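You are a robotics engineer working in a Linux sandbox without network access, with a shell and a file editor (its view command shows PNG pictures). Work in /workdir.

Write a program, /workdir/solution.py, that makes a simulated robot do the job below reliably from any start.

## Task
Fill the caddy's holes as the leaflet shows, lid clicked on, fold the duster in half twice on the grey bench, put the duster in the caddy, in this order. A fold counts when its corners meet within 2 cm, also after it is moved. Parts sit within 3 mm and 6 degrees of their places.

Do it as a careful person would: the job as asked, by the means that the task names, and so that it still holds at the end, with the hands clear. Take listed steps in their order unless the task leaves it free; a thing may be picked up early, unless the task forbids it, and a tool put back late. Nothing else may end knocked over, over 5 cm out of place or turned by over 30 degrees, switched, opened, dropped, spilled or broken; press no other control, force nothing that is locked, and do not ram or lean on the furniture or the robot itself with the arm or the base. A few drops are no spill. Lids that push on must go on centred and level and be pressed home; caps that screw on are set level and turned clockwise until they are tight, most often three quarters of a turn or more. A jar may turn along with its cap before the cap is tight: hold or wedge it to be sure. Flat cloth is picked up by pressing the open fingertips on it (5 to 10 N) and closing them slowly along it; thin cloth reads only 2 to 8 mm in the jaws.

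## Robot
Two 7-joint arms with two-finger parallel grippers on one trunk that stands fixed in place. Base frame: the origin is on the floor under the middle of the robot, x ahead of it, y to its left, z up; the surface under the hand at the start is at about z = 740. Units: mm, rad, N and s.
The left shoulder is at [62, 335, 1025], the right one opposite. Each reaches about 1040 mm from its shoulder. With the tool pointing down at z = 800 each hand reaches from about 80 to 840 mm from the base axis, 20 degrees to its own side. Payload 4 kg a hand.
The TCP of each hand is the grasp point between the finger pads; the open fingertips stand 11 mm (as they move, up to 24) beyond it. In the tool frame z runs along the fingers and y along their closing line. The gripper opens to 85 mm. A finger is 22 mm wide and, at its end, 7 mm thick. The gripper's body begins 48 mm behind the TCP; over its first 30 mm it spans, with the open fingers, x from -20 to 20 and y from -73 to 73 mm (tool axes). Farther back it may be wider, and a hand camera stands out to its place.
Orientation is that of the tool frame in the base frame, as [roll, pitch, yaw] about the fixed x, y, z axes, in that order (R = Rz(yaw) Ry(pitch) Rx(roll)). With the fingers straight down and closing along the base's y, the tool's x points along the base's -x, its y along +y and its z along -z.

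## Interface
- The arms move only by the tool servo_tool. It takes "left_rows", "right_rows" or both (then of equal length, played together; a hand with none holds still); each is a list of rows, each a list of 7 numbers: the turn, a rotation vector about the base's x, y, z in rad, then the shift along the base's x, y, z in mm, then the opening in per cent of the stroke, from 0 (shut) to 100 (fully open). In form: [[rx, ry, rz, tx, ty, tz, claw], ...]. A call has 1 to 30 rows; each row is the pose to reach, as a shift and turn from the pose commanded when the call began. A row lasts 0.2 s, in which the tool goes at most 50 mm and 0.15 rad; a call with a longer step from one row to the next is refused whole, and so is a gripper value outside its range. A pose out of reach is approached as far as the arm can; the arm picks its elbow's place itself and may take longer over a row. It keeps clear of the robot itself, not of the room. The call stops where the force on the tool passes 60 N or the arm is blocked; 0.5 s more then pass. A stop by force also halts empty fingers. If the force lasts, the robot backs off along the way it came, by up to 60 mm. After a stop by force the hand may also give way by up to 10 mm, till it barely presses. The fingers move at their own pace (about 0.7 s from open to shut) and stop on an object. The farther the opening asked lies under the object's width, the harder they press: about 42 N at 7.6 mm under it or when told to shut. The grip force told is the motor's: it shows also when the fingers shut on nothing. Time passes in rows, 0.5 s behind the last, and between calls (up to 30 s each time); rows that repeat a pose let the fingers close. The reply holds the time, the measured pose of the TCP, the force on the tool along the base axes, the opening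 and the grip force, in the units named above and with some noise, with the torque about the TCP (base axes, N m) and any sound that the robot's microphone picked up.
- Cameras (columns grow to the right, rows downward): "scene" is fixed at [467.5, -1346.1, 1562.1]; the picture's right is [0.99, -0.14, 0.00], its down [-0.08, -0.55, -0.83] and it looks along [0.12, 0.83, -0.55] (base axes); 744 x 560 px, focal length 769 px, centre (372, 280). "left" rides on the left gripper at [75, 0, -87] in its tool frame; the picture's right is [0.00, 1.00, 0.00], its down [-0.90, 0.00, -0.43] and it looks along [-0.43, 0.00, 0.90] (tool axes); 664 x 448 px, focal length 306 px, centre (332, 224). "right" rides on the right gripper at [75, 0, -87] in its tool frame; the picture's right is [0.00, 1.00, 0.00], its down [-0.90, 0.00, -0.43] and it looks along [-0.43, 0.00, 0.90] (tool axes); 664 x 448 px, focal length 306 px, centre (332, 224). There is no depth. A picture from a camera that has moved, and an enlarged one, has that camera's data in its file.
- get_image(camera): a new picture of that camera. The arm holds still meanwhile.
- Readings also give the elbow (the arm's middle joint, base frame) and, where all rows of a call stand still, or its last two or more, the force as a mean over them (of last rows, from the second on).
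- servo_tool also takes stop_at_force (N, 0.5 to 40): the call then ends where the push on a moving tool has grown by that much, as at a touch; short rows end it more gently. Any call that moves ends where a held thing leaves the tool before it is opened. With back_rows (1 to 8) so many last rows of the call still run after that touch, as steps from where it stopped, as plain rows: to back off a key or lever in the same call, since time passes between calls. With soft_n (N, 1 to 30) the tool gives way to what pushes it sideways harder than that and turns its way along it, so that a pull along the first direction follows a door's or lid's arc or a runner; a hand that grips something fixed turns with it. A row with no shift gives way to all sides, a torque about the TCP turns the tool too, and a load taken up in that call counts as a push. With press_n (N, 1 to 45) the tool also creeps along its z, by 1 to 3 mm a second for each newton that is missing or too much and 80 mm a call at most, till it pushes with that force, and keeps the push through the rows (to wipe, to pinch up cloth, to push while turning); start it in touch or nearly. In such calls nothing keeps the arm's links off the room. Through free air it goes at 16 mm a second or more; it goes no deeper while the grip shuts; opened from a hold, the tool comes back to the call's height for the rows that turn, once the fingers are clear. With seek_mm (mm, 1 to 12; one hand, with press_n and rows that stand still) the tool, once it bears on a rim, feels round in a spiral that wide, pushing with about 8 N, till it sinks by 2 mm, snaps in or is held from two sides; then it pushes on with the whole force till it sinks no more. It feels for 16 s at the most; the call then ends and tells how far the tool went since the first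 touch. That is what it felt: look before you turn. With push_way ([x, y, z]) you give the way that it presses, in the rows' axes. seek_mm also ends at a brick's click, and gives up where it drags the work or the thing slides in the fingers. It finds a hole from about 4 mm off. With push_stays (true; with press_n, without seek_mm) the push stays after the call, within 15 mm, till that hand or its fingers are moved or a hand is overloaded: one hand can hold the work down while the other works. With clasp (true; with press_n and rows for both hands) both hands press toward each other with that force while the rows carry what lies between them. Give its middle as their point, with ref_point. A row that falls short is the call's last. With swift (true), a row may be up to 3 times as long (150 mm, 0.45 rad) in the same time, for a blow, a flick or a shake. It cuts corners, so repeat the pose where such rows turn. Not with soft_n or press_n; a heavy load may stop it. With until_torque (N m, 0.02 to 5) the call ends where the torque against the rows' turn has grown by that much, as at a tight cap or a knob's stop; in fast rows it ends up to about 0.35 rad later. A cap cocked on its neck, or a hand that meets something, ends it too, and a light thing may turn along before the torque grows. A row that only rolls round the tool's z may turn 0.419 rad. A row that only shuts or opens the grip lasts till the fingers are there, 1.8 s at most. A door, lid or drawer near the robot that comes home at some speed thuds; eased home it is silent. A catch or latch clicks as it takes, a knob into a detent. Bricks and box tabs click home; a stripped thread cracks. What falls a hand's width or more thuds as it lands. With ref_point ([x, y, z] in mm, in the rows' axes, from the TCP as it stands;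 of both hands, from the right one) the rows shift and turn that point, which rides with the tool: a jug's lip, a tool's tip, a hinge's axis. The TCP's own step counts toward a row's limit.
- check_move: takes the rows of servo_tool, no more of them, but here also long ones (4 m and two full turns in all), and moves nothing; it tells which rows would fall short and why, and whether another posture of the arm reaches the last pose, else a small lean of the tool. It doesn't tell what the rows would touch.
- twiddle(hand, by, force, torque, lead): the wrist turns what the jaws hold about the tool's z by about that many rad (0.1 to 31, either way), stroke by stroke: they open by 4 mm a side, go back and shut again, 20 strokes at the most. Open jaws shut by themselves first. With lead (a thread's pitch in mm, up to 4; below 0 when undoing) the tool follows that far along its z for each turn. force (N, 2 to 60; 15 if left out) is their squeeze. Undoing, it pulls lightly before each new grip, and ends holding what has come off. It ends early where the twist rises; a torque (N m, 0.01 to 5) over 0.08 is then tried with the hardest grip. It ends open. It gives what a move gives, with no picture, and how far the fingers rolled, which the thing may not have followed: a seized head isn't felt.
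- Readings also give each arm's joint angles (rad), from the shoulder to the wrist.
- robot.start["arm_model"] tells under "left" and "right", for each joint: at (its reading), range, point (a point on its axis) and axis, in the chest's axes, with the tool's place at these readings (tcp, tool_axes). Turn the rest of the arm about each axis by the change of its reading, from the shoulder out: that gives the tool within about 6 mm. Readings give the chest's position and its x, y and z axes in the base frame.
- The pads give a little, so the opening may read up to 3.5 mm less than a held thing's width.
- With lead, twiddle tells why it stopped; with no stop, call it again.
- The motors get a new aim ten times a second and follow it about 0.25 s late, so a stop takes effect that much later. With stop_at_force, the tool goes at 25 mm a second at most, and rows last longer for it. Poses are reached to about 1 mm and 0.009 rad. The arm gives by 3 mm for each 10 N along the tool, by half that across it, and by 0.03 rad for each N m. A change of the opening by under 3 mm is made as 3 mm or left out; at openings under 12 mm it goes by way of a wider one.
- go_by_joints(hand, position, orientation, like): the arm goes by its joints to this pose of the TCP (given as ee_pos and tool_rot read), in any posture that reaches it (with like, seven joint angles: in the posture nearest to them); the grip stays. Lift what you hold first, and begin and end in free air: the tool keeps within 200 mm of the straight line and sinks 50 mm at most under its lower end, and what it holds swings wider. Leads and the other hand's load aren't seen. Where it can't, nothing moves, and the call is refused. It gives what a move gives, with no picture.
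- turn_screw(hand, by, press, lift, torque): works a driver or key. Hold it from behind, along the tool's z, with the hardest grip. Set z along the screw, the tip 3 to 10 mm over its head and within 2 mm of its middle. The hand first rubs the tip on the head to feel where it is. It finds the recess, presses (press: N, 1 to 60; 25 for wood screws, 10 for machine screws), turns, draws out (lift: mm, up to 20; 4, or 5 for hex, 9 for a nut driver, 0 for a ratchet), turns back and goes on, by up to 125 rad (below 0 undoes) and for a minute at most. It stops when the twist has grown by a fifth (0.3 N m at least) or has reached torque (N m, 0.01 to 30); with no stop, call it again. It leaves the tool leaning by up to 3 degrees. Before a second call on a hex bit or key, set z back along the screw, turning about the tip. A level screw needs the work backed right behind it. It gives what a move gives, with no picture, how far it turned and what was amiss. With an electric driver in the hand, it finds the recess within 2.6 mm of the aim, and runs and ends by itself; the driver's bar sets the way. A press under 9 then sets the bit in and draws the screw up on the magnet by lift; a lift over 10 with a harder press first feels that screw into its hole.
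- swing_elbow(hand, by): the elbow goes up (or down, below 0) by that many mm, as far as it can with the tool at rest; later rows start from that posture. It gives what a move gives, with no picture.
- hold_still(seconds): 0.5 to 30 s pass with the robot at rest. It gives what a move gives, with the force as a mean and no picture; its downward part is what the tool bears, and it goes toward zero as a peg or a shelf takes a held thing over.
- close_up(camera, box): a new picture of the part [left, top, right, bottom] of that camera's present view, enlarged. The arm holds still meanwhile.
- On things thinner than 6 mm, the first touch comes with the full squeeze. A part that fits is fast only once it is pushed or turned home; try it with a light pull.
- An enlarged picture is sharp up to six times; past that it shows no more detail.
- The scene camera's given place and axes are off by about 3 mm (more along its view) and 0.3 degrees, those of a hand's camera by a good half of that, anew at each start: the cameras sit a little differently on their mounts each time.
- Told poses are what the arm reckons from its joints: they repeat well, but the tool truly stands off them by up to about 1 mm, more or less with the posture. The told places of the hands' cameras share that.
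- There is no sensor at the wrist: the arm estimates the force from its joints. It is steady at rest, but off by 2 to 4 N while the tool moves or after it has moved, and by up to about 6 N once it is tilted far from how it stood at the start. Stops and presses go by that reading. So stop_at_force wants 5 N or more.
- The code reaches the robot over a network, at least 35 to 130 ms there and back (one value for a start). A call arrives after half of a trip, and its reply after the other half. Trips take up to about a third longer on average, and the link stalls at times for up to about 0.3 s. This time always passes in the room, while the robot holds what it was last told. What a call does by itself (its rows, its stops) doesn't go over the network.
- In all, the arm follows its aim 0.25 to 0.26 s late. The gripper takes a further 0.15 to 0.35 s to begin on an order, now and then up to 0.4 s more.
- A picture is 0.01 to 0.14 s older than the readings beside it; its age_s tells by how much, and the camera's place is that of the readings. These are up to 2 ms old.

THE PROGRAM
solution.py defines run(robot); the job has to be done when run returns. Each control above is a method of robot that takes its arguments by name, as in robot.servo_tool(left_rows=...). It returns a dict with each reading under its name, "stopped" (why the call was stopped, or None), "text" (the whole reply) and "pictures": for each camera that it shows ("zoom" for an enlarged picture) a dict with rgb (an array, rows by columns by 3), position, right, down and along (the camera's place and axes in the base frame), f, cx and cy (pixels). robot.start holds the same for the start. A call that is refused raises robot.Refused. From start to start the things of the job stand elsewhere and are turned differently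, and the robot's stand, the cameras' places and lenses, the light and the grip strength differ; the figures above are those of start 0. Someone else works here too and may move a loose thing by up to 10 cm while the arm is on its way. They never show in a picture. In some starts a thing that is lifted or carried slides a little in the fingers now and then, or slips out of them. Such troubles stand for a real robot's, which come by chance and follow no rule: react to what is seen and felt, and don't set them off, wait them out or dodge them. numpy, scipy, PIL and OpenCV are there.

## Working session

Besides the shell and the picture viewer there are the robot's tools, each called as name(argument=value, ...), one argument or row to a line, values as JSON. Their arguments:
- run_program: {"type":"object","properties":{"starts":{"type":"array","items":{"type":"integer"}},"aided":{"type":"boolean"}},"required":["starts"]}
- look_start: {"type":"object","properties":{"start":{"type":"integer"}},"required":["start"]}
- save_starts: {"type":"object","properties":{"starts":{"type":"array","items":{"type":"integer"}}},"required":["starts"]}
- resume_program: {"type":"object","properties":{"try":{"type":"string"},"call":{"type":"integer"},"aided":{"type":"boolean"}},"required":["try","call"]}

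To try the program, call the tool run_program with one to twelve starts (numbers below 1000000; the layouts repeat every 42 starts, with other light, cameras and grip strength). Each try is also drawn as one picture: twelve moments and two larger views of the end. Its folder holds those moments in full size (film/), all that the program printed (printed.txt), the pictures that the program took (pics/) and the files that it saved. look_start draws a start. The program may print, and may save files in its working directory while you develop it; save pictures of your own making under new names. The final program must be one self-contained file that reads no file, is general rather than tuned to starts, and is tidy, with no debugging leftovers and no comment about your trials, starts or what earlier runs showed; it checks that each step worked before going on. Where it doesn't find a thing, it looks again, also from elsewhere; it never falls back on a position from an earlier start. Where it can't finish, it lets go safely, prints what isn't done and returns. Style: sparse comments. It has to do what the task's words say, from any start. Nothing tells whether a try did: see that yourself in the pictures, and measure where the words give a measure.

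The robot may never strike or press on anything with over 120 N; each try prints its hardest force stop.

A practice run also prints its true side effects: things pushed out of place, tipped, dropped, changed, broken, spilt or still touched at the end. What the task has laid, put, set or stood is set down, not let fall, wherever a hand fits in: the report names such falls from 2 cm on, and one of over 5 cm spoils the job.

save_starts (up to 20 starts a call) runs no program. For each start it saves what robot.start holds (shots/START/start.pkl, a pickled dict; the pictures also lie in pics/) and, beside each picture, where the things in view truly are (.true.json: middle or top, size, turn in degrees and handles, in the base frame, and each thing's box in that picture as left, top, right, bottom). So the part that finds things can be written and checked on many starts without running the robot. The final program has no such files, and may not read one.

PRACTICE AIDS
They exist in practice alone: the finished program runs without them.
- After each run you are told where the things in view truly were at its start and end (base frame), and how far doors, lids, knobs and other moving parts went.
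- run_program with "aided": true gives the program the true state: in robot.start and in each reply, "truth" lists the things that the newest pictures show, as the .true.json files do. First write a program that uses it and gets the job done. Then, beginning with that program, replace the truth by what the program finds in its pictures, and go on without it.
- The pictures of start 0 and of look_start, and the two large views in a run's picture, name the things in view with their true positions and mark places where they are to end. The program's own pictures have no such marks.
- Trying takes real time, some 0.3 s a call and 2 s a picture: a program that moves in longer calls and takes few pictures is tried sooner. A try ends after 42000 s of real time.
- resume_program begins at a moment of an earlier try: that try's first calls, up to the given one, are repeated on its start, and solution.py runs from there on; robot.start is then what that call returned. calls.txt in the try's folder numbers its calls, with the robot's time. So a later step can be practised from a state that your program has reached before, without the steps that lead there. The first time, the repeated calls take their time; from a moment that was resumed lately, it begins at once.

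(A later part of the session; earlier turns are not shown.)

```bash
cd /workdir && cat src/e_outline.py src/f_cloth.py
```

```text
CLOTH = 312.0
CLOTH_Z = BENCH_Z + 1.5
SURE = 2.0
Tip = collections.namedtuple("Tip", "point outward angle doubt index")


class Outline:
    """The duster's outline on the bench: anticlockwise points 2 mm apart round what all views show as yellow."""

    def __init__(self, views, middle, z=CLOTH_Z, least=3000):
        steps = np.arange(-380, 380.0)
        places = at(middle, z) + np.dstack([*np.meshgrid(steps, steps), np.zeros((len(steps),) * 2)])
        pixels = [view.project(places).astype(np.float32) for view in views]
        seen = np.array([cv2.remap(view.open, p, None, cv2.INTER_LINEAR) > 0.99 for view, p in zip(views, pixels)])
        self.masks = [view.yellow().astype(np.float32) for view in views]
        yellow = np.array([cv2.remap(mask, p, None, cv2.INTER_LINEAR) for mask, p in zip(self.masks, pixels)])
        cover = cv2.GaussianBlur(np.where(seen, yellow, 1).min(0) * seen.any(0), (0, 0), 1.5) > 0.5
        contours = cv2.findContours(cover.astype(np.uint8), cv2.RETR_EXTERNAL, cv2.CHAIN_APPROX_NONE)[0]
        if not contours or max(map(cv2.contourArea, contours)) < least:
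            raise Failed("the duster is not in sight")
        columns, rows = max(contours, key=cv2.contourArea)[::-1, 0].T
        self.views = views
        self.whole = ndimage.minimum_filter(seen.any(0), 9, mode="constant")[rows, columns].all()
        rough = ndimage.gaussian_filter1d(places[rows, columns, :2], 1.5, axis=0, mode="wrap")
        run = np.r_[0, np.cumsum(np.linalg.norm(np.diff(rough, axis=0), axis=1))]
        self.points = np.stack([np.interp(np.arange(0, run[-1], 2), run, axis) for axis in rough.T], 1)
        moments = cv2.moments(self.points.astype(np.float32))
        self.area = moments["m00"]
        self.middle = np.array([moments["m10"], moments["m01"]]) / self.area

    def arm(self, index, first, last):
        """A point, the direction and the roughness of the stretch from first to last millimetre after a point."""
        some = self.points.take(index + np.arange(first // 2, last // 2, np.sign(last - first)), 0, mode="wrap")
        _, spread, directions = np.linalg.svd(some - some.mean(0), full_matrices=False)
        return some.mean(0), directions[0] * np.sign(directions[0] @ (some[-1] - some[0])), spread[1] / math.sqrt(len(some))

    def tip(self, index):
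        """A point of the outline, with the doubt that it is a flat corner: about 1 for a sure one, 3 for an even chance."""
        point, angles = self.points[index], []
        for reach in (100, 44):
            (_, back, rough), (_, ahead, rougher) = self.arm(index, -4, -reach), self.arm(index, 4, reach)
            angles.append(((bearing(back) - bearing(ahead)) % (2 * math.pi), max(rough, rougher)))
        (wide, roughness), (angle, _) = angles
        outward = bearing(-back - ahead)
        near = self.points.take(index + np.arange(-30, 31), 0, mode="wrap")
        fringe = near[:, None] - across(np.gradient(near, axis=0).T).T[:, None] * np.arange(0.5, 8, 0.5)[:, None]
        fringe = np.dstack([fringe, np.full(fringe.shape[:2], CLOTH_Z)])
        spill = sum(sample(mask, view.project(fringe)).sum(1).mean() for mask, view in zip(self.masks, self.views))
        fan = [at(point - r * way(outward + a * angle), CLOTH_Z) for r in range(14, 60, 4) for a in np.linspace(-0.35, 0.35, 7)]
        shading = np.mean([sample(cv2.GaussianBlur(view.tones[..., 2], (0, 0), 1.2), view.project(fan)).std() for view in self.views])
        doubt = 0.8 * abs(wide - math.pi / 2) + 0.3 * abs(angle - math.pi / 2) + 0.2 * roughness + 0.25 * spill + 9 * min(shading, 0.2)
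        return Tip(point, outward, angle, doubt, index)

    def tips(self):
        before, after = (np.roll(self.points, k, 0) - self.points for k in (9, -9))
        angles = (np.arctan2(*before.T[::-1]) - np.arctan2(*after.T[::-1])) % (2 * math.pi)
        return [self.tip(i) for i in np.flatnonzero((angles < 2.5) & (angles == ndimage.minimum_filter1d(angles, 21, mode="wrap")))]

    def corner(self, near, within):
        """The tip that stands out most round a corner of about this place and direction."""
        close = np.linalg.norm(self.points - near[:2], axis=1) < within + 25
        tip = self.tip(np.argmax(np.where(close, self.points @ way(near[2]), -math.inf)))
        if norm(tip.point - near[:2]) > within:
            raise Failed("the duster's corner is not where it should be")
        return tip

    def box(self, yaw):
        """The frame, turned nearly by yaw, and the size of the tightest rectangle."""
        yaw += wrap(math.radians(cv2.minAreaRect(self.points.astype(np.float32))[2]) - yaw, math.pi / 2)
        local = np.array(into(np.array([0, 0, yaw]), self.points))
        note("box", np.ptp(local, axis=1), self.area / np.ptp(local, axis=1).prod())
        return at(out_of(np.array([0, 0, yaw]), (local.min(1) + local.max(1)) / 2), yaw), np.ptp(local, axis=1)
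PRESS = {"press_n": 9, "push_way": [0, 0, -1]}
RNG = __import__('random').Random()


def tip_pose(tip, axes, width=2.0):
    """The pose of a hand whose fingertips are at a point."""
    return tip - fingertip(width) * axes[:, 2] + (8 * abs(axes[2, 0]) + (width / 2 + 6) * abs(axes[2, 1])) * UP, axes


def gap(balls, others):
    return float((np.linalg.norm(balls[:, None, :3] - others[:, :3], axis=2) - others[:, 3] - balls[:, 3:]).min())


def posed_arm(hand, pos, axes, width, joints=None):
    joints = plain_posture(hand, pos, axes) if joints is None else joints
    return np.r_[placed(hand_balls(width), pos, axes), forearm_balls(hand, joints)]


def moved(spot, start, goal):
    """Where a spot (x, y, yaw) gets to as it rides with a frame from start to goal."""
    return at(out_of(goal, into(start, spot)), spot[2] + goal[2] - start[2])


def carrying(hand, spot, height, tilt=0.0):
    """The cost and the pose of the easy way nearest to a tilt to have the fingertips over a spot (x, y, heading)."""
    outward = unit(spot[:2] - SHOULDER[hand][:2])
    poses = [(abs(lean), tip_pose(at(spot, BENCH_Z + height), leaning(spot[2], tilt + lean * outward))) for lean in np.arange(-4, 12) / 10]
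    return cheapest([(lean + 2 * strain(hand, *pose) ** 6, pose) for lean, pose in poses])


def splay(spots, hand, more):
    """The lean that keeps a hand off the other one."""
    inward = spots.get(OTHER[hand], spots[hand])[:2] - spots[hand][:2]
    return unit(inward) * max(0.0, 240 - norm(inward)) / 420 + more * unit(unit(inward) - [0, SIDE[hand]])


class Hands:
    """Pinches cloth up, carries it and lets it go. A spot is x, y and the heading of a hand."""

    def __init__(self, place):
        self.place, self.rig = place, place.rig
        self.opening, self.floor = 60.0, 0.0

    def tip(self, hand):
        return self.rig.pos(hand) + fingertip(self.rig.width(hand)) * self.rig.axes(hand)[:, 2]

    def fault(self, routes, width):
        """By how much the arms would miss their room or their reach on these routes."""
        rig, tracks = self.rig, {hand: [] for hand in routes}
        for legs in zip(*(rig.legs(hand, goals) for hand, goals in routes.items())):
            count = max(2 + int(length / 35 + angle / 0.25) for _, length, angle in legs)
            for hand, (pose, _, _) in zip(routes, legs):
                tracks[hand] += map(pose, np.linspace(0, 1, count)[1:])
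        arms, worst = {hand: itertools.repeat(self.place.arm_balls(hand)) for hand in HANDS}, 0.0
        for hand, poses in tracks.items():
            postures = rehearse(hand, rig.joints(hand), poses)
            arms[hand] = [posed_arm(hand, *pose, width, joints) for pose, joints in zip(poses, postures)]
            worst = max(worst, 2 - self.place.clearance(np.concatenate(arms[hand])), 60 * (max(map(joint_strain, postures)) - 1.3))
            worst > 0 and note("FAULT", hand, self.place.clearance(np.concatenate(arms[hand])), max(postures, key=joint_strain), int(np.argmax(list(map(joint_strain, postures)))), len(postures))
        min(map(gap, arms["left"], arms["right"])) < 12 and note("FAULT gap", min(map(gap, arms["left"], arms["right"])), np.argmin(list(map(gap, arms["left"], arms["right"]))), len(poses))
        return max(worst, 12 - min(map(gap, arms["left"], arms["right"])))

    def approaches(self, poses):
        """Routes for both hands to their poses: straight, or with one hand coming in last from its own side."""
        yield {hand: [pose] for hand, pose in poses.items()}
        for share, late in itertools.product((0.3, 0.7), HANDS):
            pos, axes = poses[late]
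            aside = pos + share * (PARK[late][0] - pos)
            swing = wrap(bearing(aside - SHOULDER[late]) - bearing(pos - SHOULDER[late]))
            yield {late: [(aside, turn(swing * UP) @ axes), poses[late]], OTHER[late]: [poses[OTHER[late]]] * 2}

    def go(self, poses, claw):
        """Brings both empty hands to their poses."""
        rig = self.rig
        for allowed in (0, 6):
            for hand in HANDS:
                self.place.straighten(hand, 25 - 3 * allowed)
            routes = next((one for one in self.approaches(poses) if self.fault(one, claw) <= allowed), None)
            if routes:
                rig.follow(routes, dict.fromkeys(HANDS, claw))
                if all(rig.is_at(hand, *poses[hand]) for hand in HANDS):
                    return
            self.withdraw()
        raise Failed("the hands did not reach their places")

    def withdraw(self):
        """Takes the hands away from each other and parks them."""
        for hand in sorted(HANDS, key=lambda hand: self.fault({hand: [PARK[hand]]}, STROKE)):
            route = {hand: [(0.6 * self.rig.pos(hand) + 0.4 * PARK[hand][0], None)]}
            if self.fault(route, self.rig.width(hand)) <= 8:
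                self.rig.follow(route)
            self.place.park(hand)

    def stances(self, hand, spot, heading):
        """The ways to set a hand's fingertips on a spot, as (cost, axes, balls)."""
        found = []
        for pitch in (0, 0.1, -0.1, 0.2, -0.2, 0.4, -0.4, 0.6, -0.6, 0.8):
            pos, axes = tip_pose(at(spot, BENCH_Z), leaning(heading, pitch * way(spot[2])), self.opening)
            effort = max(strain(hand, pos, axes), strain(hand, pos + 70 * UP, axes))
            if effort < 1:
                balls = posed_arm(hand, pos, axes, self.opening)
                room = self.place.clearance(balls)
                balls[-4:, 3] += (15, 28, 35, 35)  # the elbow may sag
                if room > 4:
                    found.append((1.5 * effort ** 2 + max(2 * pitch, -5 * pitch) + max(0, 15 - room) / 6, axes, balls))
        return found

    def plan(self, spots, ends):
        """The cost and the (spot, axes) of the best pinches at these spots, or half a turn from them, that can be taken to the ends."""
        choices = []
        for hand, spot in spots.items():
            choices.append([])
            for swing in ([0, 0, 0], [0, 0, math.pi]):
                roll = wrap(spot[2] + swing[2] - bearing(spot[:2] - SHOULDER[hand][:2]))
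                last = roll + ends[hand][2] - spot[2] - wrap(bearing(ends[hand] - SHOULDER[hand]) - bearing(spot - SHOULDER[hand]))
                stances = self.stances(hand, spot, spot[2] + swing[2]) if abs(last) < 2.3 else []
                later = carrying(hand, ends[hand] + swing, 0)[0] if stances else math.inf
                if later < 2.5:
                    choices[-1] += [(cost + later + 0.2 * (abs(roll) + abs(last)), spot + swing, *rest) for cost, *rest in stances]
        for chosen in sorted(itertools.product(*choices), key=lambda some: sum(option[0] for option in some)):
            if len(chosen) == 1 or gap(chosen[0][3], chosen[1][3]) > 18:
                return sum(option[0] for option in chosen), {hand: option[1:3] for hand, option in zip(spots, chosen)}
        return math.inf, None

    def over(self, plan, height):
        return {hand: tip_pose(at(spot, BENCH_Z + height), axes, self.opening) for hand, (spot, axes) in plan.items()}

    def stroke(self, shifts, opening, rows, **options):
        """Moves the fingertips evenly along the bench while the jaws go to an opening."""
        rig = self.rig
        rig.play({hand: [(rig.pos(hand) + t * at(shift, 0), rig.axes(hand), rig.claw[hand] + t * (opening - rig.claw[hand]))
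                         for t in np.minimum(np.arange(1, rows + 2) / rows, 1)] for hand, shift in shifts.items()}, **options)

    def lift(self, hands, by=70, speed=120):
        self.rig.follow({hand: [(self.rig.pos(hand) + by * UP, None)] for hand in hands}, speed=speed)

    def pinch(self, plan, shifts):
        """Presses the open fingertips on their spots, shuts them along the bench and lifts what they have gathered."""
        rig = self.rig
        for height, speed in ((7, 80), (1, 14)):
            rig.follow({hand: [pose] for hand, pose in self.over(plan, height).items()}, speed=speed)
        rig.jaws(dict.fromkeys(plan, self.opening), 1, **PRESS)
        self.stroke(shifts, 0, 11, **PRESS)
        for _ in range(2):
            stuck = {hand: rig.width(hand) for hand in plan if rig.width(hand) > 20}
            if stuck:
                rig.claw.update(stuck)
                rig.jaws(dict.fromkeys(stuck, 0), 7, **PRESS)
        before = [rig.width(h) for h in plan]
        self.lift(plan, 40, 60)
        note("pinched", before, [rig.width(h) for h in plan], [round(float(rig.axes(h)[2, 0]), 1) for h in plan])
        self.check_hold(plan)

    def spot(self, hand):
        return at(self.tip(hand), split_axes(self.rig.axes(hand))[0])

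    def check_hold(self, hands):
        if min(map(self.rig.width, hands)) < 0.5:
            raise Failed("the duster is not in the jaws")

    def sweep(self, stops, speed=130, **options):
        """Carries the cloth through stops, each a height and the spots of the holding hands."""
        for more in (0, 0.15, 0.3, 0.5):
            routes = {hand: [carrying(hand, spots[hand], height + self.floor, splay(spots, hand, more))[1] for height, spots in stops]
                      for hand in stops[0][1]}
            if self.fault(routes, 2) <= 10 * more:
                break
        else:
            raise Failed("the arms have no room to carry the duster")
        self.rig.follow(routes, speed=speed, **options)
        self.check_hold(routes)
        if not options and not all(self.rig.is_at(hand, *poses[-1], 12) for hand, poses in routes.items()):
            raise Failed("the hands did not reach their places")

    def pat(self, places):
        """Presses the cloth flat with the shut fingertips at one place after another, each given for the hands that pat."""
        headings = {hand: self.spot(hand)[2] for hand in HANDS}
        self.rig.jaws(dict.fromkeys(places[0], 6))
        stops = [{hand: at(point, headings[hand]) for hand, point in points.items()} for points in places]
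        self.sweep([(height, spots) for spots in stops for height in (40, 5, -1, -1, 40)], 110)

    def tension(self):
        return (self.rig.force("left") - self.rig.force("right")) @ unit(self.tip("right") - self.tip("left")) / 2

    def let_go(self, middle):
        """Sets down whatever the hands hold of the duster round a place."""
        rig = self.rig
        shut = [hand for hand in HANDS if rig.claw[hand] < 5]
        full = [hand for hand in shut if rig.width(hand) > 0.5]
        held = np.mean([self.tip(hand) for hand in full], 0) if full else at(middle, BENCH_Z)
        if held[2] > BENCH_Z + 60:
            for share, height in ((1, 25), (0.6, 60), (0.3, 60), (1, 200)):
                spots = {hand: at(self.tip(hand)[:2] + share * (middle - held[:2]), split_axes(rig.axes(hand))[0]) for hand in shut}
                routes = {hand: [carrying(hand, spots[hand], h)[1] for h in (held[2] - BENCH_Z, height)] for hand in shut}
                if self.fault(routes, 50) <= 8:
                    rig.follow(routes, speed=120)
                    break
        if shut:
            rig.jaws(dict.fromkeys(shut, 50), 3)
        rig.follow({hand: [(at(rig.pos(hand), max(rig.pos(hand)[2], 870)), None)] for hand in HANDS})
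```

```bash
cd /workdir && cat src/g_duster.py; cat dev/aids.py dev/load.py
```

```text
HALF = CLOTH / 2
DRAG = 65.0
BITE = 19.0
Pass = collections.namedtuple("Pass", "cost corners spots start goal")


def ahead(frame, by):
    return frame + at(by * way(frame[2]), 0)


def corners_of(edge, length):
    """The corners at the right and at the left end of an edge."""
    return [at(out_of(edge, (0, side * length / 2)), edge[2] + side * math.pi / 4) for side in (-1, 1)]


def handings(start, goal):
    """The ways for two hands to take an edge to a goal without crossing, as (cost, hands from its right end, goal)."""
    for hands, easy in ((HANDS[::-1], 0), (HANDS, math.pi)):
        first, last = wrap(start[2] - easy), wrap(goal[2] - easy)
        if max(abs(first), abs(last)) < 1.9:
            yield 0.1 * first ** 2 + 0.2 * last ** 2, hands, at(goal, start[2] + last - first)


class Duster:
    """Spreads the duster, folds it and puts it away. An edge or a corner is a frame whose yaw points off the cloth."""

    def __init__(self, place):
        self.place, self.rig, self.hands = place, place.rig, Hands(place)
        self.middle = place.heap.mean(0)
        self.tried, self.released, self.balked = [], [], []
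        self.hold, self.length = {}, CLOTH
        yaws = np.arange(-0.6, 0.61, 0.15)
        self.square = self.frames(HALF, HALF, [(hand, (u, 125 * SIDE[hand])) for hand in HANDS for u in (-125, 125)], yaws)[0][1]
        self.packet = self.frames(HALF / 2, HALF / 2, [("left", (50, 65)), ("right", (70, 0))], yaws)[0][1]
        self.strip = self.strip_frame()

    def frames(self, depth, width, wrists, yaws):
        """Places for a rectangle as (cost, frame), first those with the most room where the wrists get to their points."""
        frames = lattice(np.arange(280, 860, 15), np.arange(-420, 620, 24), yaws)

        def spots(point):
            c, s = np.cos(frames[:, 2]), np.sin(frames[:, 2])
            return frames[:, :2] + np.c_[c * point[0] - s * point[1], s * point[0] + c * point[1]]
        cost = 0.5 * frames[:, 2] ** 2
        for more, wanted, scale in ((0, 40, 16), (50, 20, 40)):
            u, v = (depth + more, width) if depth == width else (depth, width + more)
            points = lattice(np.linspace(-u, u, 5), np.linspace(-v, v, 5))
            cost += (np.maximum(wanted - np.min([self.place.room_on_bench(spots(p)) for p in points], 0), 0) / scale) ** 2
        for hand, point in wrists:
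            far = np.linalg.norm(spots(point) - SHOULDER[hand][:2], axis=1)
            cost += (np.maximum(far - 640, 0) / 60) ** 2 + (np.maximum(380 - far, 0) / 60) ** 2 + far / 3000
        return [(cost[i], frames[i]) for i in np.argsort(cost)[:400]]

    def end_passes(self, end):
        """Ways to take the once folded duster by the corners of an end."""
        for cost, hands, goal in handings(end, ahead(self.packet, HALF / 2)):
            corners = dict(zip(hands, corners_of(end, HALF)))
            yield Pass(cost, corners, {hand: ahead(corner, -BITE) for hand, corner in corners.items()}, end, goal)

    def strip_frame(self):
        """The place for the once folded duster from which both hands can best take its far end."""
        frames = self.frames(HALF, HALF / 2, [(hand, (HALF, 65 * SIDE[hand])) for hand in HANDS * 3], np.arange(-1.6, 1.61, 0.2))
        passes = [one._replace(cost=one.cost + cost / 2) for cost, frame in frames for one in self.end_passes(ahead(frame, HALF + 12))]
        return ahead(self.choose(passes, 1).start, -HALF - 12)

    def lookout(self, hand, point):
        options = []
        for back, height in itertools.product(np.arange(-120, 500, 40), (440, 380)):
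            camera = at(point + [-30, 170 * SIDE[hand]], BENCH_Z + height)
            camera[:2] -= back * unit((camera - SHOULDER[hand])[:2])
            sight = unit(at(point, BENCH_Z) - camera)
            axes = turn(np.cross(-UP, sight)) @ tool_axes(bearing(camera - SHOULDER[hand]) / 2, 0.2)
            pos = camera - axes @ CAMERA_AT
            options.append((abs(back) / 100 - height / 100 + 30 * max(strain(hand, pos, axes) - 0.7, 0), pos, axes))
        return cheapest(options)[1:]

    def look(self, z=CLOTH_Z):
        for _ in range(3):
            aim = self.middle
            self.hands.go({hand: self.lookout(hand, aim) for hand in HANDS}, STROKE)
            outline = Outline([self.place.picture(hand) for hand in HANDS], aim, z)
            self.middle = outline.middle
            if outline.whole and norm(outline.middle - aim) < 70 or norm(outline.middle - aim) < 20:
                break
        note("", *[self.rig.peer(h, at(self.middle, z), np.linalg.norm(outline.points - self.middle, axis=1).max()) and "" for h in HANDS])
        cnote(self, "LOOK area %.2f" % (outline.area / CLOTH ** 2))
        return outline

    def doubt(self, tip):
        return tip.doubt + 0.7 * sum(norm(tip.point - spot) < 25 for spot in self.tried)

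    def grip_spot(self, tip, edge):
        """A sure corner is taken from the bench beside it, any other tip by its top layer."""
        if self.doubt(tip) < SURE:
            return ahead(at(tip.point, tip.outward), -BITE)
        side = math.copysign(math.pi / 4, wrap(tip.outward - edge))
        return at(tip.point - 38 * way(tip.outward - side) - 22 * way(tip.outward + side), tip.outward + side)

    def flat_goal(self, hands):
        return ahead(self.square + [0, 0, math.pi * (hands[0] == "left")], HALF - 30)

    def edge_passes(self, outline):
        """Ways to take the duster by what may be neighbouring corners: to fold it if they surely are, else to lay it out."""
        for first, second in itertools.permutations(outline.tips(), 2):
            chord = norm(second.point - first.point)
            start = at((first.point + second.point) / 2, bearing(second.point - first.point) - math.pi / 2)
            beyond = into(start, outline.points)[0]
            if chord < 160 or beyond.max() > 30 - beyond.min():
                continue
            skew = abs(wrap(first.outward - start[2] + math.pi / 4)) + abs(wrap(second.outward - start[2] - math.pi / 4))
            again = all(any(norm(tip.point - spot) < 80 for spot in self.released) for tip in (first, second))
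            cost = self.doubt(first) + self.doubt(second) + 0.4 * skew + max(0, 280 - chord) / 22 + beyond.max() / 50
            cost += 2.5 * (chord > CLOTH + 15) + 3 * again
            if max(map(self.doubt, (first, second))) < SURE and chord < CLOTH + 15:
                goals = [ahead(self.strip + [0, 0, side * math.pi / 2], HALF / 2) for side in (1, -1)]
            else:
                goals = [self.flat_goal(hands) for hands in (HANDS, HANDS[::-1])]
            for more, hands, goal in (handing for goal in goals for handing in handings(start, goal)):
                tips = dict(zip(hands, (first, second)))
                corners = {hand: at(tip.point, tip.outward) for hand, tip in tips.items() if self.doubt(tip) < SURE}
                yield Pass(cost + more, corners, {hand: self.grip_spot(tip, start[2]) for hand, tip in tips.items()}, start, goal)

    def choose(self, passes, weight=0.25):
        """The cheapest of these passes that the hands can make, with its plan in place of its spots."""
        best = Pass(math.inf, *[None] * 4)
        for one in sorted(passes, key=lambda one: one.cost):
            if one.cost < best.cost:
                effort, plan = self.hands.plan(one.spots, {hand: moved(spot, one.start, one.goal) for hand, spot in one.spots.items()})
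                balks = sum(norm(one.spots[hand][:2] - spot[:2]) < 45 for hand, spot in self.balked if hand in one.spots)
                best = cheapest([best, one._replace(cost=one.cost + weight * effort + balks, spots=plan)])
        if best.cost == math.inf:
            raise Failed("no hand gets at the duster")
        return best

    def take(self, chosen, bite=BITE):
        """Pinches the duster up; a hand that takes a corner looks at it closely first."""
        hands, plan = self.hands, dict(chosen.spots)
        note("PASS", "".join(h[0] for h in plan), chosen.cost, len(chosen.corners), [tipinfo(self.rig, s[0]) for s in plan.values()], "|", chosen.start, chosen.goal)
        self.balked += [(hand, spot) for hand, (spot, _) in plan.items()]
        hands.go({**PARK, **hands.over(plan, 70)}, hands.opening)
        middle = np.mean([spot[:2] for spot, _ in plan.values()], 0)
        shifts = {hand: 6 * unit(middle - spot[:2]) for hand, (spot, _) in plan.items()}
        for hand, corner in chosen.corners.items():
            view = self.rig.peer(hand, at(ahead(corner, -10), CLOTH_Z), 70)
            tip = Outline([view], corner[:2], least=300).corner(corner, 30)
            note("sighted", tip.point - corner[:2], wrap(tip.outward - corner[2]), tip.angle)
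            plan[hand] = at(tip.point - bite * way(corner[2]), plan[hand][0][2]), plan[hand][1]
            shifts[hand] -= 3 * way(corner[2])
        hands.pinch(plan, shifts)
        cnote(self, "lifted")
        self.balked = []
        note("", *[self.rig.peer(h, hands.tip(h) - 20 * UP, 70) and "" for h in chosen.corners])
        self.hold = {hand: moved(at(hands.tip(hand), spot[2]), chosen.start, np.zeros(3)) for hand, (spot, _) in plan.items()}
        self.length = CLOTH - np.mean([15 if hand in chosen.corners else 50 for hand in plan])

    def stops(self, frame, *steps):
        """The stops for the held edge at these distances ahead of a frame and heights."""
        return [(height, {hand: moved(spot, np.zeros(3), ahead(frame, by)) for hand, spot in self.hold.items()}) for by, height in steps]

    def hoist(self, start, goal, first=1.0):
        top = self.length + 35
        self.hands.sweep([self.stops(start + t * (goal - start), (0, share * top))[0] for t, share in ((0, first), (0.25, 1), (0.5, 1), (0.75, 1), (1, 1))])

    def set_span(self, span):
        line = self.hold["left"][:2] - self.hold["right"][:2]
        for hand in HANDS:
            self.hold[hand][:2] += SIDE[hand] * (span - norm(line)) / 2 * unit(line)

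    def hang(self, start, goal, widest):
        """Lifts the pinched duster clear over a goal, takes up the slack between the hands and returns their span."""
        hands = self.hands
        self.hoist(at((start[:2] + self.middle) / 2, start[2]), goal, 0.6)
        span = norm(hands.tip("left") - hands.tip("right"))
        for _ in range(5):
            if span < widest - 5 and hands.tension() < 2.6:
                self.set_span(min(widest, span + 70))
                hands.sweep(self.stops(goal, (0, self.length + 35)), 20, stop_at_force=6)
                span = norm(hands.tip("left") - hands.tip("right"))
        note("span", span, hands.tension())
        self.set_span(span - 2 * max(0, hands.tension() - 2.5))
        cnote(self, "hang")
        return span

    def lay_flat(self, goal):
        """Trails the hanging duster onto the bench and lets it go."""
        hands, length, rest = self.hands, self.length, 0.86 * self.length
        hands.sweep(self.stops(goal, (-length - DRAG, length + 8), (-rest - 0.3 * DRAG, rest), (-22, 20), (0, 4)), 100)
        self.middle = self.square[:2]
        self.released = [hands.tip(hand)[:2] for hand in HANDS]
        hands.stroke({hand: (CLOTH - 15 - length) * way(goal[2]) for hand in HANDS}, 66, 9, **{**PRESS, "press_n": 5})
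        hands.lift(HANDS)

    def lower_corners(self, goal, width):
        """The corners of the half that lies on the bench while the hands hold up the other one."""
        held = [self.hands.tip(hand) + at(by * way(goal[2]), up) for hand in HANDS for by, up in ((22, 5), (10, -35), (-70, 0), (-70, -100))]
        outline = Outline([self.place.picture(hand).without([np.array(held)]) for hand in HANDS], goal[:2], least=1500)
        return {hand: outline.corner(corner, 75) for hand, corner in zip(self.hold, corners_of(goal, width))}

    def double(self, goal, width, leaders):
        """Trails the lower half of the hanging duster onto the bench and lays the held corners on its own."""
        hands, length = self.hands, self.length
        for attempt in range(3):
            if attempt:
                hands.sweep(self.stops(goal, (-150, length + 25), (-100, length - 25), (DRAG, length - 70), (DRAG, length + 25)))
            hands.sweep(self.stops(goal, (DRAG, length + 15), (DRAG - 60, length - 25), (-160, length - 150), (-160, 125), (-120, 110)), 100)
            with contextlib.suppress(Failed):
                lower = self.lower_corners(goal, width)
                first, second = (tip.point for tip in lower.values())
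                cnote(self, "half")
                note("lower", norm(second - first), *[(t.point, t.angle) for t in lower.values()])
                if abs(norm(second - first) - width + 6) < 20 and all(abs(lower[hand].angle - math.pi / 2) < 0.3 for hand in leaders):
                    break
        else:
            hands.sweep(self.stops(goal, (-100, length + 35)))
            return None
        edge = at(goal, goal[2] + wrap(bearing(second - first) - math.pi / 2 - goal[2]))
        corners = dict(zip(self.hold, corners_of(edge, width)))
        edge[:2] += np.mean([lower[hand].point - (BITE + 3) * way(corners[hand][2]) - out_of(edge, self.hold[hand][:2]) for hand in leaders], 0)
        hands.sweep(self.stops(edge, (-60, 80), (-15, 35), (0, 7)), 70)
        cnote(self, "laid")
        self.rig.jaws(dict.fromkeys(HANDS, 44), 4)
        hands.lift(HANDS, 45)
        cnote(self, "freed")
        corners = {hand: at(lower[hand].point, corner[2]) for hand, corner in corners.items()}
        hands.pat([{hand: ahead(corner, -by) for hand, corner in corners.items()} for by in (62, 42, 22)])
        cnote(self, "patted")
        hem = at((first + second) / 2, edge[2])
        steps = np.linspace(12 - width / 2, 12 - width / 2 + max(width - 184, 0), round(width / 70) if width > 200 else 1)
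        hands.pat([dict(zip(self.hold, out_of(hem, [(8 - HALF, v), (8 - HALF, -w)]))) for v, w in zip(steps, steps[::-1])])
        self.middle = ahead(edge, -HALF / 2)[:2]
        return edge

    def fold(self):
        """Takes the duster up by its likeliest corners. If they prove true, folds it and returns its open edge, else lays it out."""
        self.hands.opening = 62
        chosen = self.choose(self.edge_passes(self.look()))
        flat = self.flat_goal(list(chosen.spots))
        flat[2] = chosen.goal[2] + wrap(flat[2] - chosen.goal[2])
        self.tried = self.tried[-3:] + [ahead(spot, 0)[:2] for spot, _ in chosen.spots.values()]
        self.take(chosen)
        self.released = []
        if norm(flat - chosen.goal) < 1:
            self.hang(chosen.start, ahead(flat, -self.length - DRAG), 350)
        else:
            if abs(self.hang(chosen.start, ahead(chosen.goal, DRAG), 330) - 275) < 35:
                edge = self.double(chosen.goal, CLOTH, HANDS)
                if edge is not None:
                    return edge
            self.hoist(chosen.goal, ahead(flat, -self.length - DRAG))
        self.lay_flat(flat)
        return None

    def fold_again(self, edge):
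        """Folds the duster across its open edge and returns the corner where its four corners lie."""
        strip, size = self.look(CLOTH_Z + 1).box(edge[2])
        ends = [ahead(strip + [0, 0, side * math.pi / 2], size[1] / 2) for side in (1, -1)]
        chosen = self.choose([one for end in ends for one in self.end_passes(end)], 1)
        leader = max(HANDS, key=lambda hand: chosen.corners[hand][:2] @ way(edge[2]))
        self.take(chosen)
        self.hang(chosen.start, ahead(chosen.goal, DRAG), 130)
        zoom_scene(self.rig, at(ahead(chosen.goal, DRAG), 920), 190)
        edge = self.double(chosen.goal, HALF, [leader])
        if edge is None:
            raise Failed("the duster's lower end does not come to lie flat")
        corner = dict(zip(self.hold, corners_of(edge, HALF)))[leader]
        outline = self.look(CLOTH_Z + 2)
        outline.box(edge[2])
        return at(outline.corner(corner, 50).point, corner[2])

    def stow(self, corner):
        """Takes the folded duster by its four corners and trails it into the tray."""
        hands, place, passes = self.hands, self.place, []
        hands.opening = RNG.choice([70, 84])
        bite = hands.opening / 2 - 17
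        tray, spot = out_of(place.caddy, TRAY_MIDDLE[:2]), ahead(corner, -bite)
        for hand, quarter, skew in itertools.product(HANDS, range(4), (-0.5, 0.5)):
            yaw = corner[2] + wrap(place.caddy[2] + (quarter + 0.5) * math.pi / 2 - corner[2])
            goal = ahead(at(tray, yaw), 75)
            effort = carrying(hand, ahead(goal, -170) - [0, 0, skew], 250)[0]
            passes.append(Pass(effort + 0.1 * abs(yaw - corner[2]), {hand: corner}, {hand: spot}, spot + [0, 0, skew], goal))
        chosen = self.choose(passes, 1)
        self.take(chosen, bite)
        self.length = 275
        self.hoist(at(self.middle, chosen.start[2]), ahead(chosen.goal, -165), 0.65)
        cnote(self, "hang")
        zoom_scene(self.rig, at(tray, 900), 190)
        hands.sweep(self.stops(chosen.goal, (-165, 205), (-120, 165), (-20, 45), (0, 14)), 90)
        cnote(self, "laid")
        self.rig.jaws(dict.fromkeys(self.hold, 40), 4)
        hands.lift(self.hold)
        self.middle = tray
import time as _time, pickle as _pickle
np.set_printoptions(precision=1,suppress=True,linewidth=200)
def truth(rig,name):
    for t in rig.state.get('truth') or []:
        if t['name']==name: return t
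def corners(rig):
    t=truth(rig,'duster')
    return None if t is None else np.array(t['own_corners'])
def zoom_scene(rig,p,r=250):
    v=View(rig.robot.start['pictures']['scene']) if 'scene' in rig.robot.start['pictures'] else getattr(rig,'_sv',None) or rig.look('scene')
    rig._sv=v
    c=v.project(p); s=r*v.f/norm(p-v.origin)
    return rig.look('scene',[max(0,c[0]-s*1.33),max(0,c[1]-s),min(744,c[0]+s*1.33),min(560,c[1]+s)])
def show(rig,tag):
    t=truth(rig,'duster')
    print(tag,'t=%.0f'%rig.state['clock'],'real %.0f'%(_time.time()-_T0),'w',rig.width('left'),rig.width('right'),None if t is None else (np.array(t['own_corners']).astype(int).tolist(),t['lies_open'],{k:v for k,v in t.items() if k not in('name','centre','corners','own_corners','lies_open','box')}),rig.state['stopped'] or '')
_T0=_time.time()
_RIG=[None]
def note(*a):
    r=_RIG[0]
    s=' '.join(('%.2f'%x if isinstance(x,float) else np.array2string(x,precision=2 if abs(x).max()<20 else 1) if isinstance(x,np.ndarray) and x.size else str(x)) for x in a).replace('\n','')
    if r is None: print(s); return
    with open('notes.txt','a') as f: f.write('[%d t%.0f] %s\n'%(getattr(r,'_n',0),r.state.get('clock',0),s))
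_STD=('clock','left_','right_','chest','left joints','right joints','taken')
_call0=Rig.call
def _call(self,name,**a):
    _RIG[0]=self; self._n=getattr(self,'_n',0)+1; t0=_time.time()
    try: r=_call0(self,name,**a)
    except Exception as e:
        note('REFUSED',name,str(e)[:300]); raise
    extra=' | '.join(l for l in r['text'].split('\n') if not l.startswith(_STD) and 'times; it has' not in l and not (l.startswith('hardest press') and l==getattr(self,'_hp',None)))
    for l in r['text'].split('\n'):
        if l.startswith('hardest press'): self._hp=l
    hs=[h for h in HANDS if h+'_rows' in a or a.get('hand')==h]
    with open('trace.txt','a') as f:
        f.write('%d t%.1f (%.0fs) %s %s '%(self._n,self.state['clock'],_time.time()-_T0,name,{k:(len(v) if k.endswith('_rows') and isinstance(v,list) else v) for k,v in a.items()}))
        for h in hs:
            hd,ln=split_axes(self.axes(h)); f.write('%s %s hd%.0f lean%s w%.1f F%s J%s '%(h[0],self.pos(h),math.degrees(hd),np.round(np.degrees(ln)),self.width(h),self.force(h),np.array(self.state[h+'_joint angles'])))
        t=truth(self,'duster')
        if t and hs: f.write(' C%s'%np.array(t['own_corners']).astype(int).tolist())
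        f.write(' '+extra+'\n')
    if extra and 'changed by as much as was asked' not in extra and not (extra.startswith('stops so far') and '|' not in extra): note('  >>',extra[:260])
    if 'camera' in a:
        c=a['camera']
        with open('views.pkl','ab') as f: _pickle.dump((self._n,c,(self.pos(c),self.axes(c),self.width(c),self.mount[c]) if c in HANDS else None,self.cast.get(c),{k:v for k,v in self.state.items() if k not in('pictures','text','arm_model')}),f)
    return r
Rig.call=_call
def checkpoint(place,tag,extra=None):
    r=place.rig
    _pickle.dump(dict(n=r._n,extra=extra,sig=np.r_[r.pos('left'),r.pos('right'),r.state['clock']],lens={h:__import__('types').SimpleNamespace(size=v.size,f=v.f,centre=v.centre) for h,v in r.lens.items()},claw=r.claw,mount=r.mount,cast=r.cast,place={k:v for k,v in place.__dict__.items() if k!='rig'}),open('cp_%s.pkl'%tag,'wb'))
    note('CHECKPOINT',tag)
TN={'can':'blue polish can','lid':'can lid','stick':'white lime stick','bar':'red rouge bar','brush':'dabbing brush'}
def true_hold(rig,hand,name,origin,axes):
    t=truth(rig,TN[name])
    if not t: return ''
    d=np.array(t['centre'])-origin-SIZES[name][1]/2*axes[:,2]
    return 'TRUE(tool) %s tilt %s pitch %.1f'%(rig.axes(hand).T@d,t['tilt'],rig.axes(hand)[2,0])
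def restore(robot):
    import glob
    for f in sorted(glob.glob('/workdir/runs/*/cp_*.pkl'))[::-1]:
        d=_pickle.load(open(f,'rb'))
        if 'sig' in d and abs(np.array(d['sig'])-np.r_[robot.start['left_ee_pos'],robot.start['right_ee_pos'],robot.start['clock']]).max()<2.5:
            r=Rig(robot); r.claw,r.mount,r.cast,r.lens,r._n=d['claw'],d['mount'],d['cast'],d['lens'],d['n']
            p=Workplace(r); p.__dict__.update(d['place']); p.extra=d.get('extra'); _RIG[0]=r; note('restored',f); return p
def cnote(c,tag):
    t=truth(c.rig,'duster'); k=np.array(t['own_corners'])
    note(tag,k.astype(int).tolist(),'sides',[int(norm(k[i]-k[i-1])) for i in range(4)],'open',t['lies_open'],'top',t['top_z'],'w',c.rig.width('left'),c.rig.width('right'))
def startno():
    import os,re
    return int(re.search(r'start(\d+)',os.getcwd()).group(1))

def tipinfo(rig,t):
    k=corners(rig); d=np.linalg.norm(k[:,:2]-t[:2],axis=1); j=int(d.argmin())
    return (j,int(d[j]))
def expno():
    n=int(open('/workdir/tmp/exp').read()); open('/workdir/tmp/exp','w').write(str(n+1)); return n
import glob
G={'__name__':'sol'}
def load(g):
    for f in sorted(glob.glob('/workdir/src/*.py')):
        exec(compile(open(f).read(),f,'exec'),g)
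    exec(compile(open('/workdir/dev/aids.py').read(),'aids','exec'),g)
```

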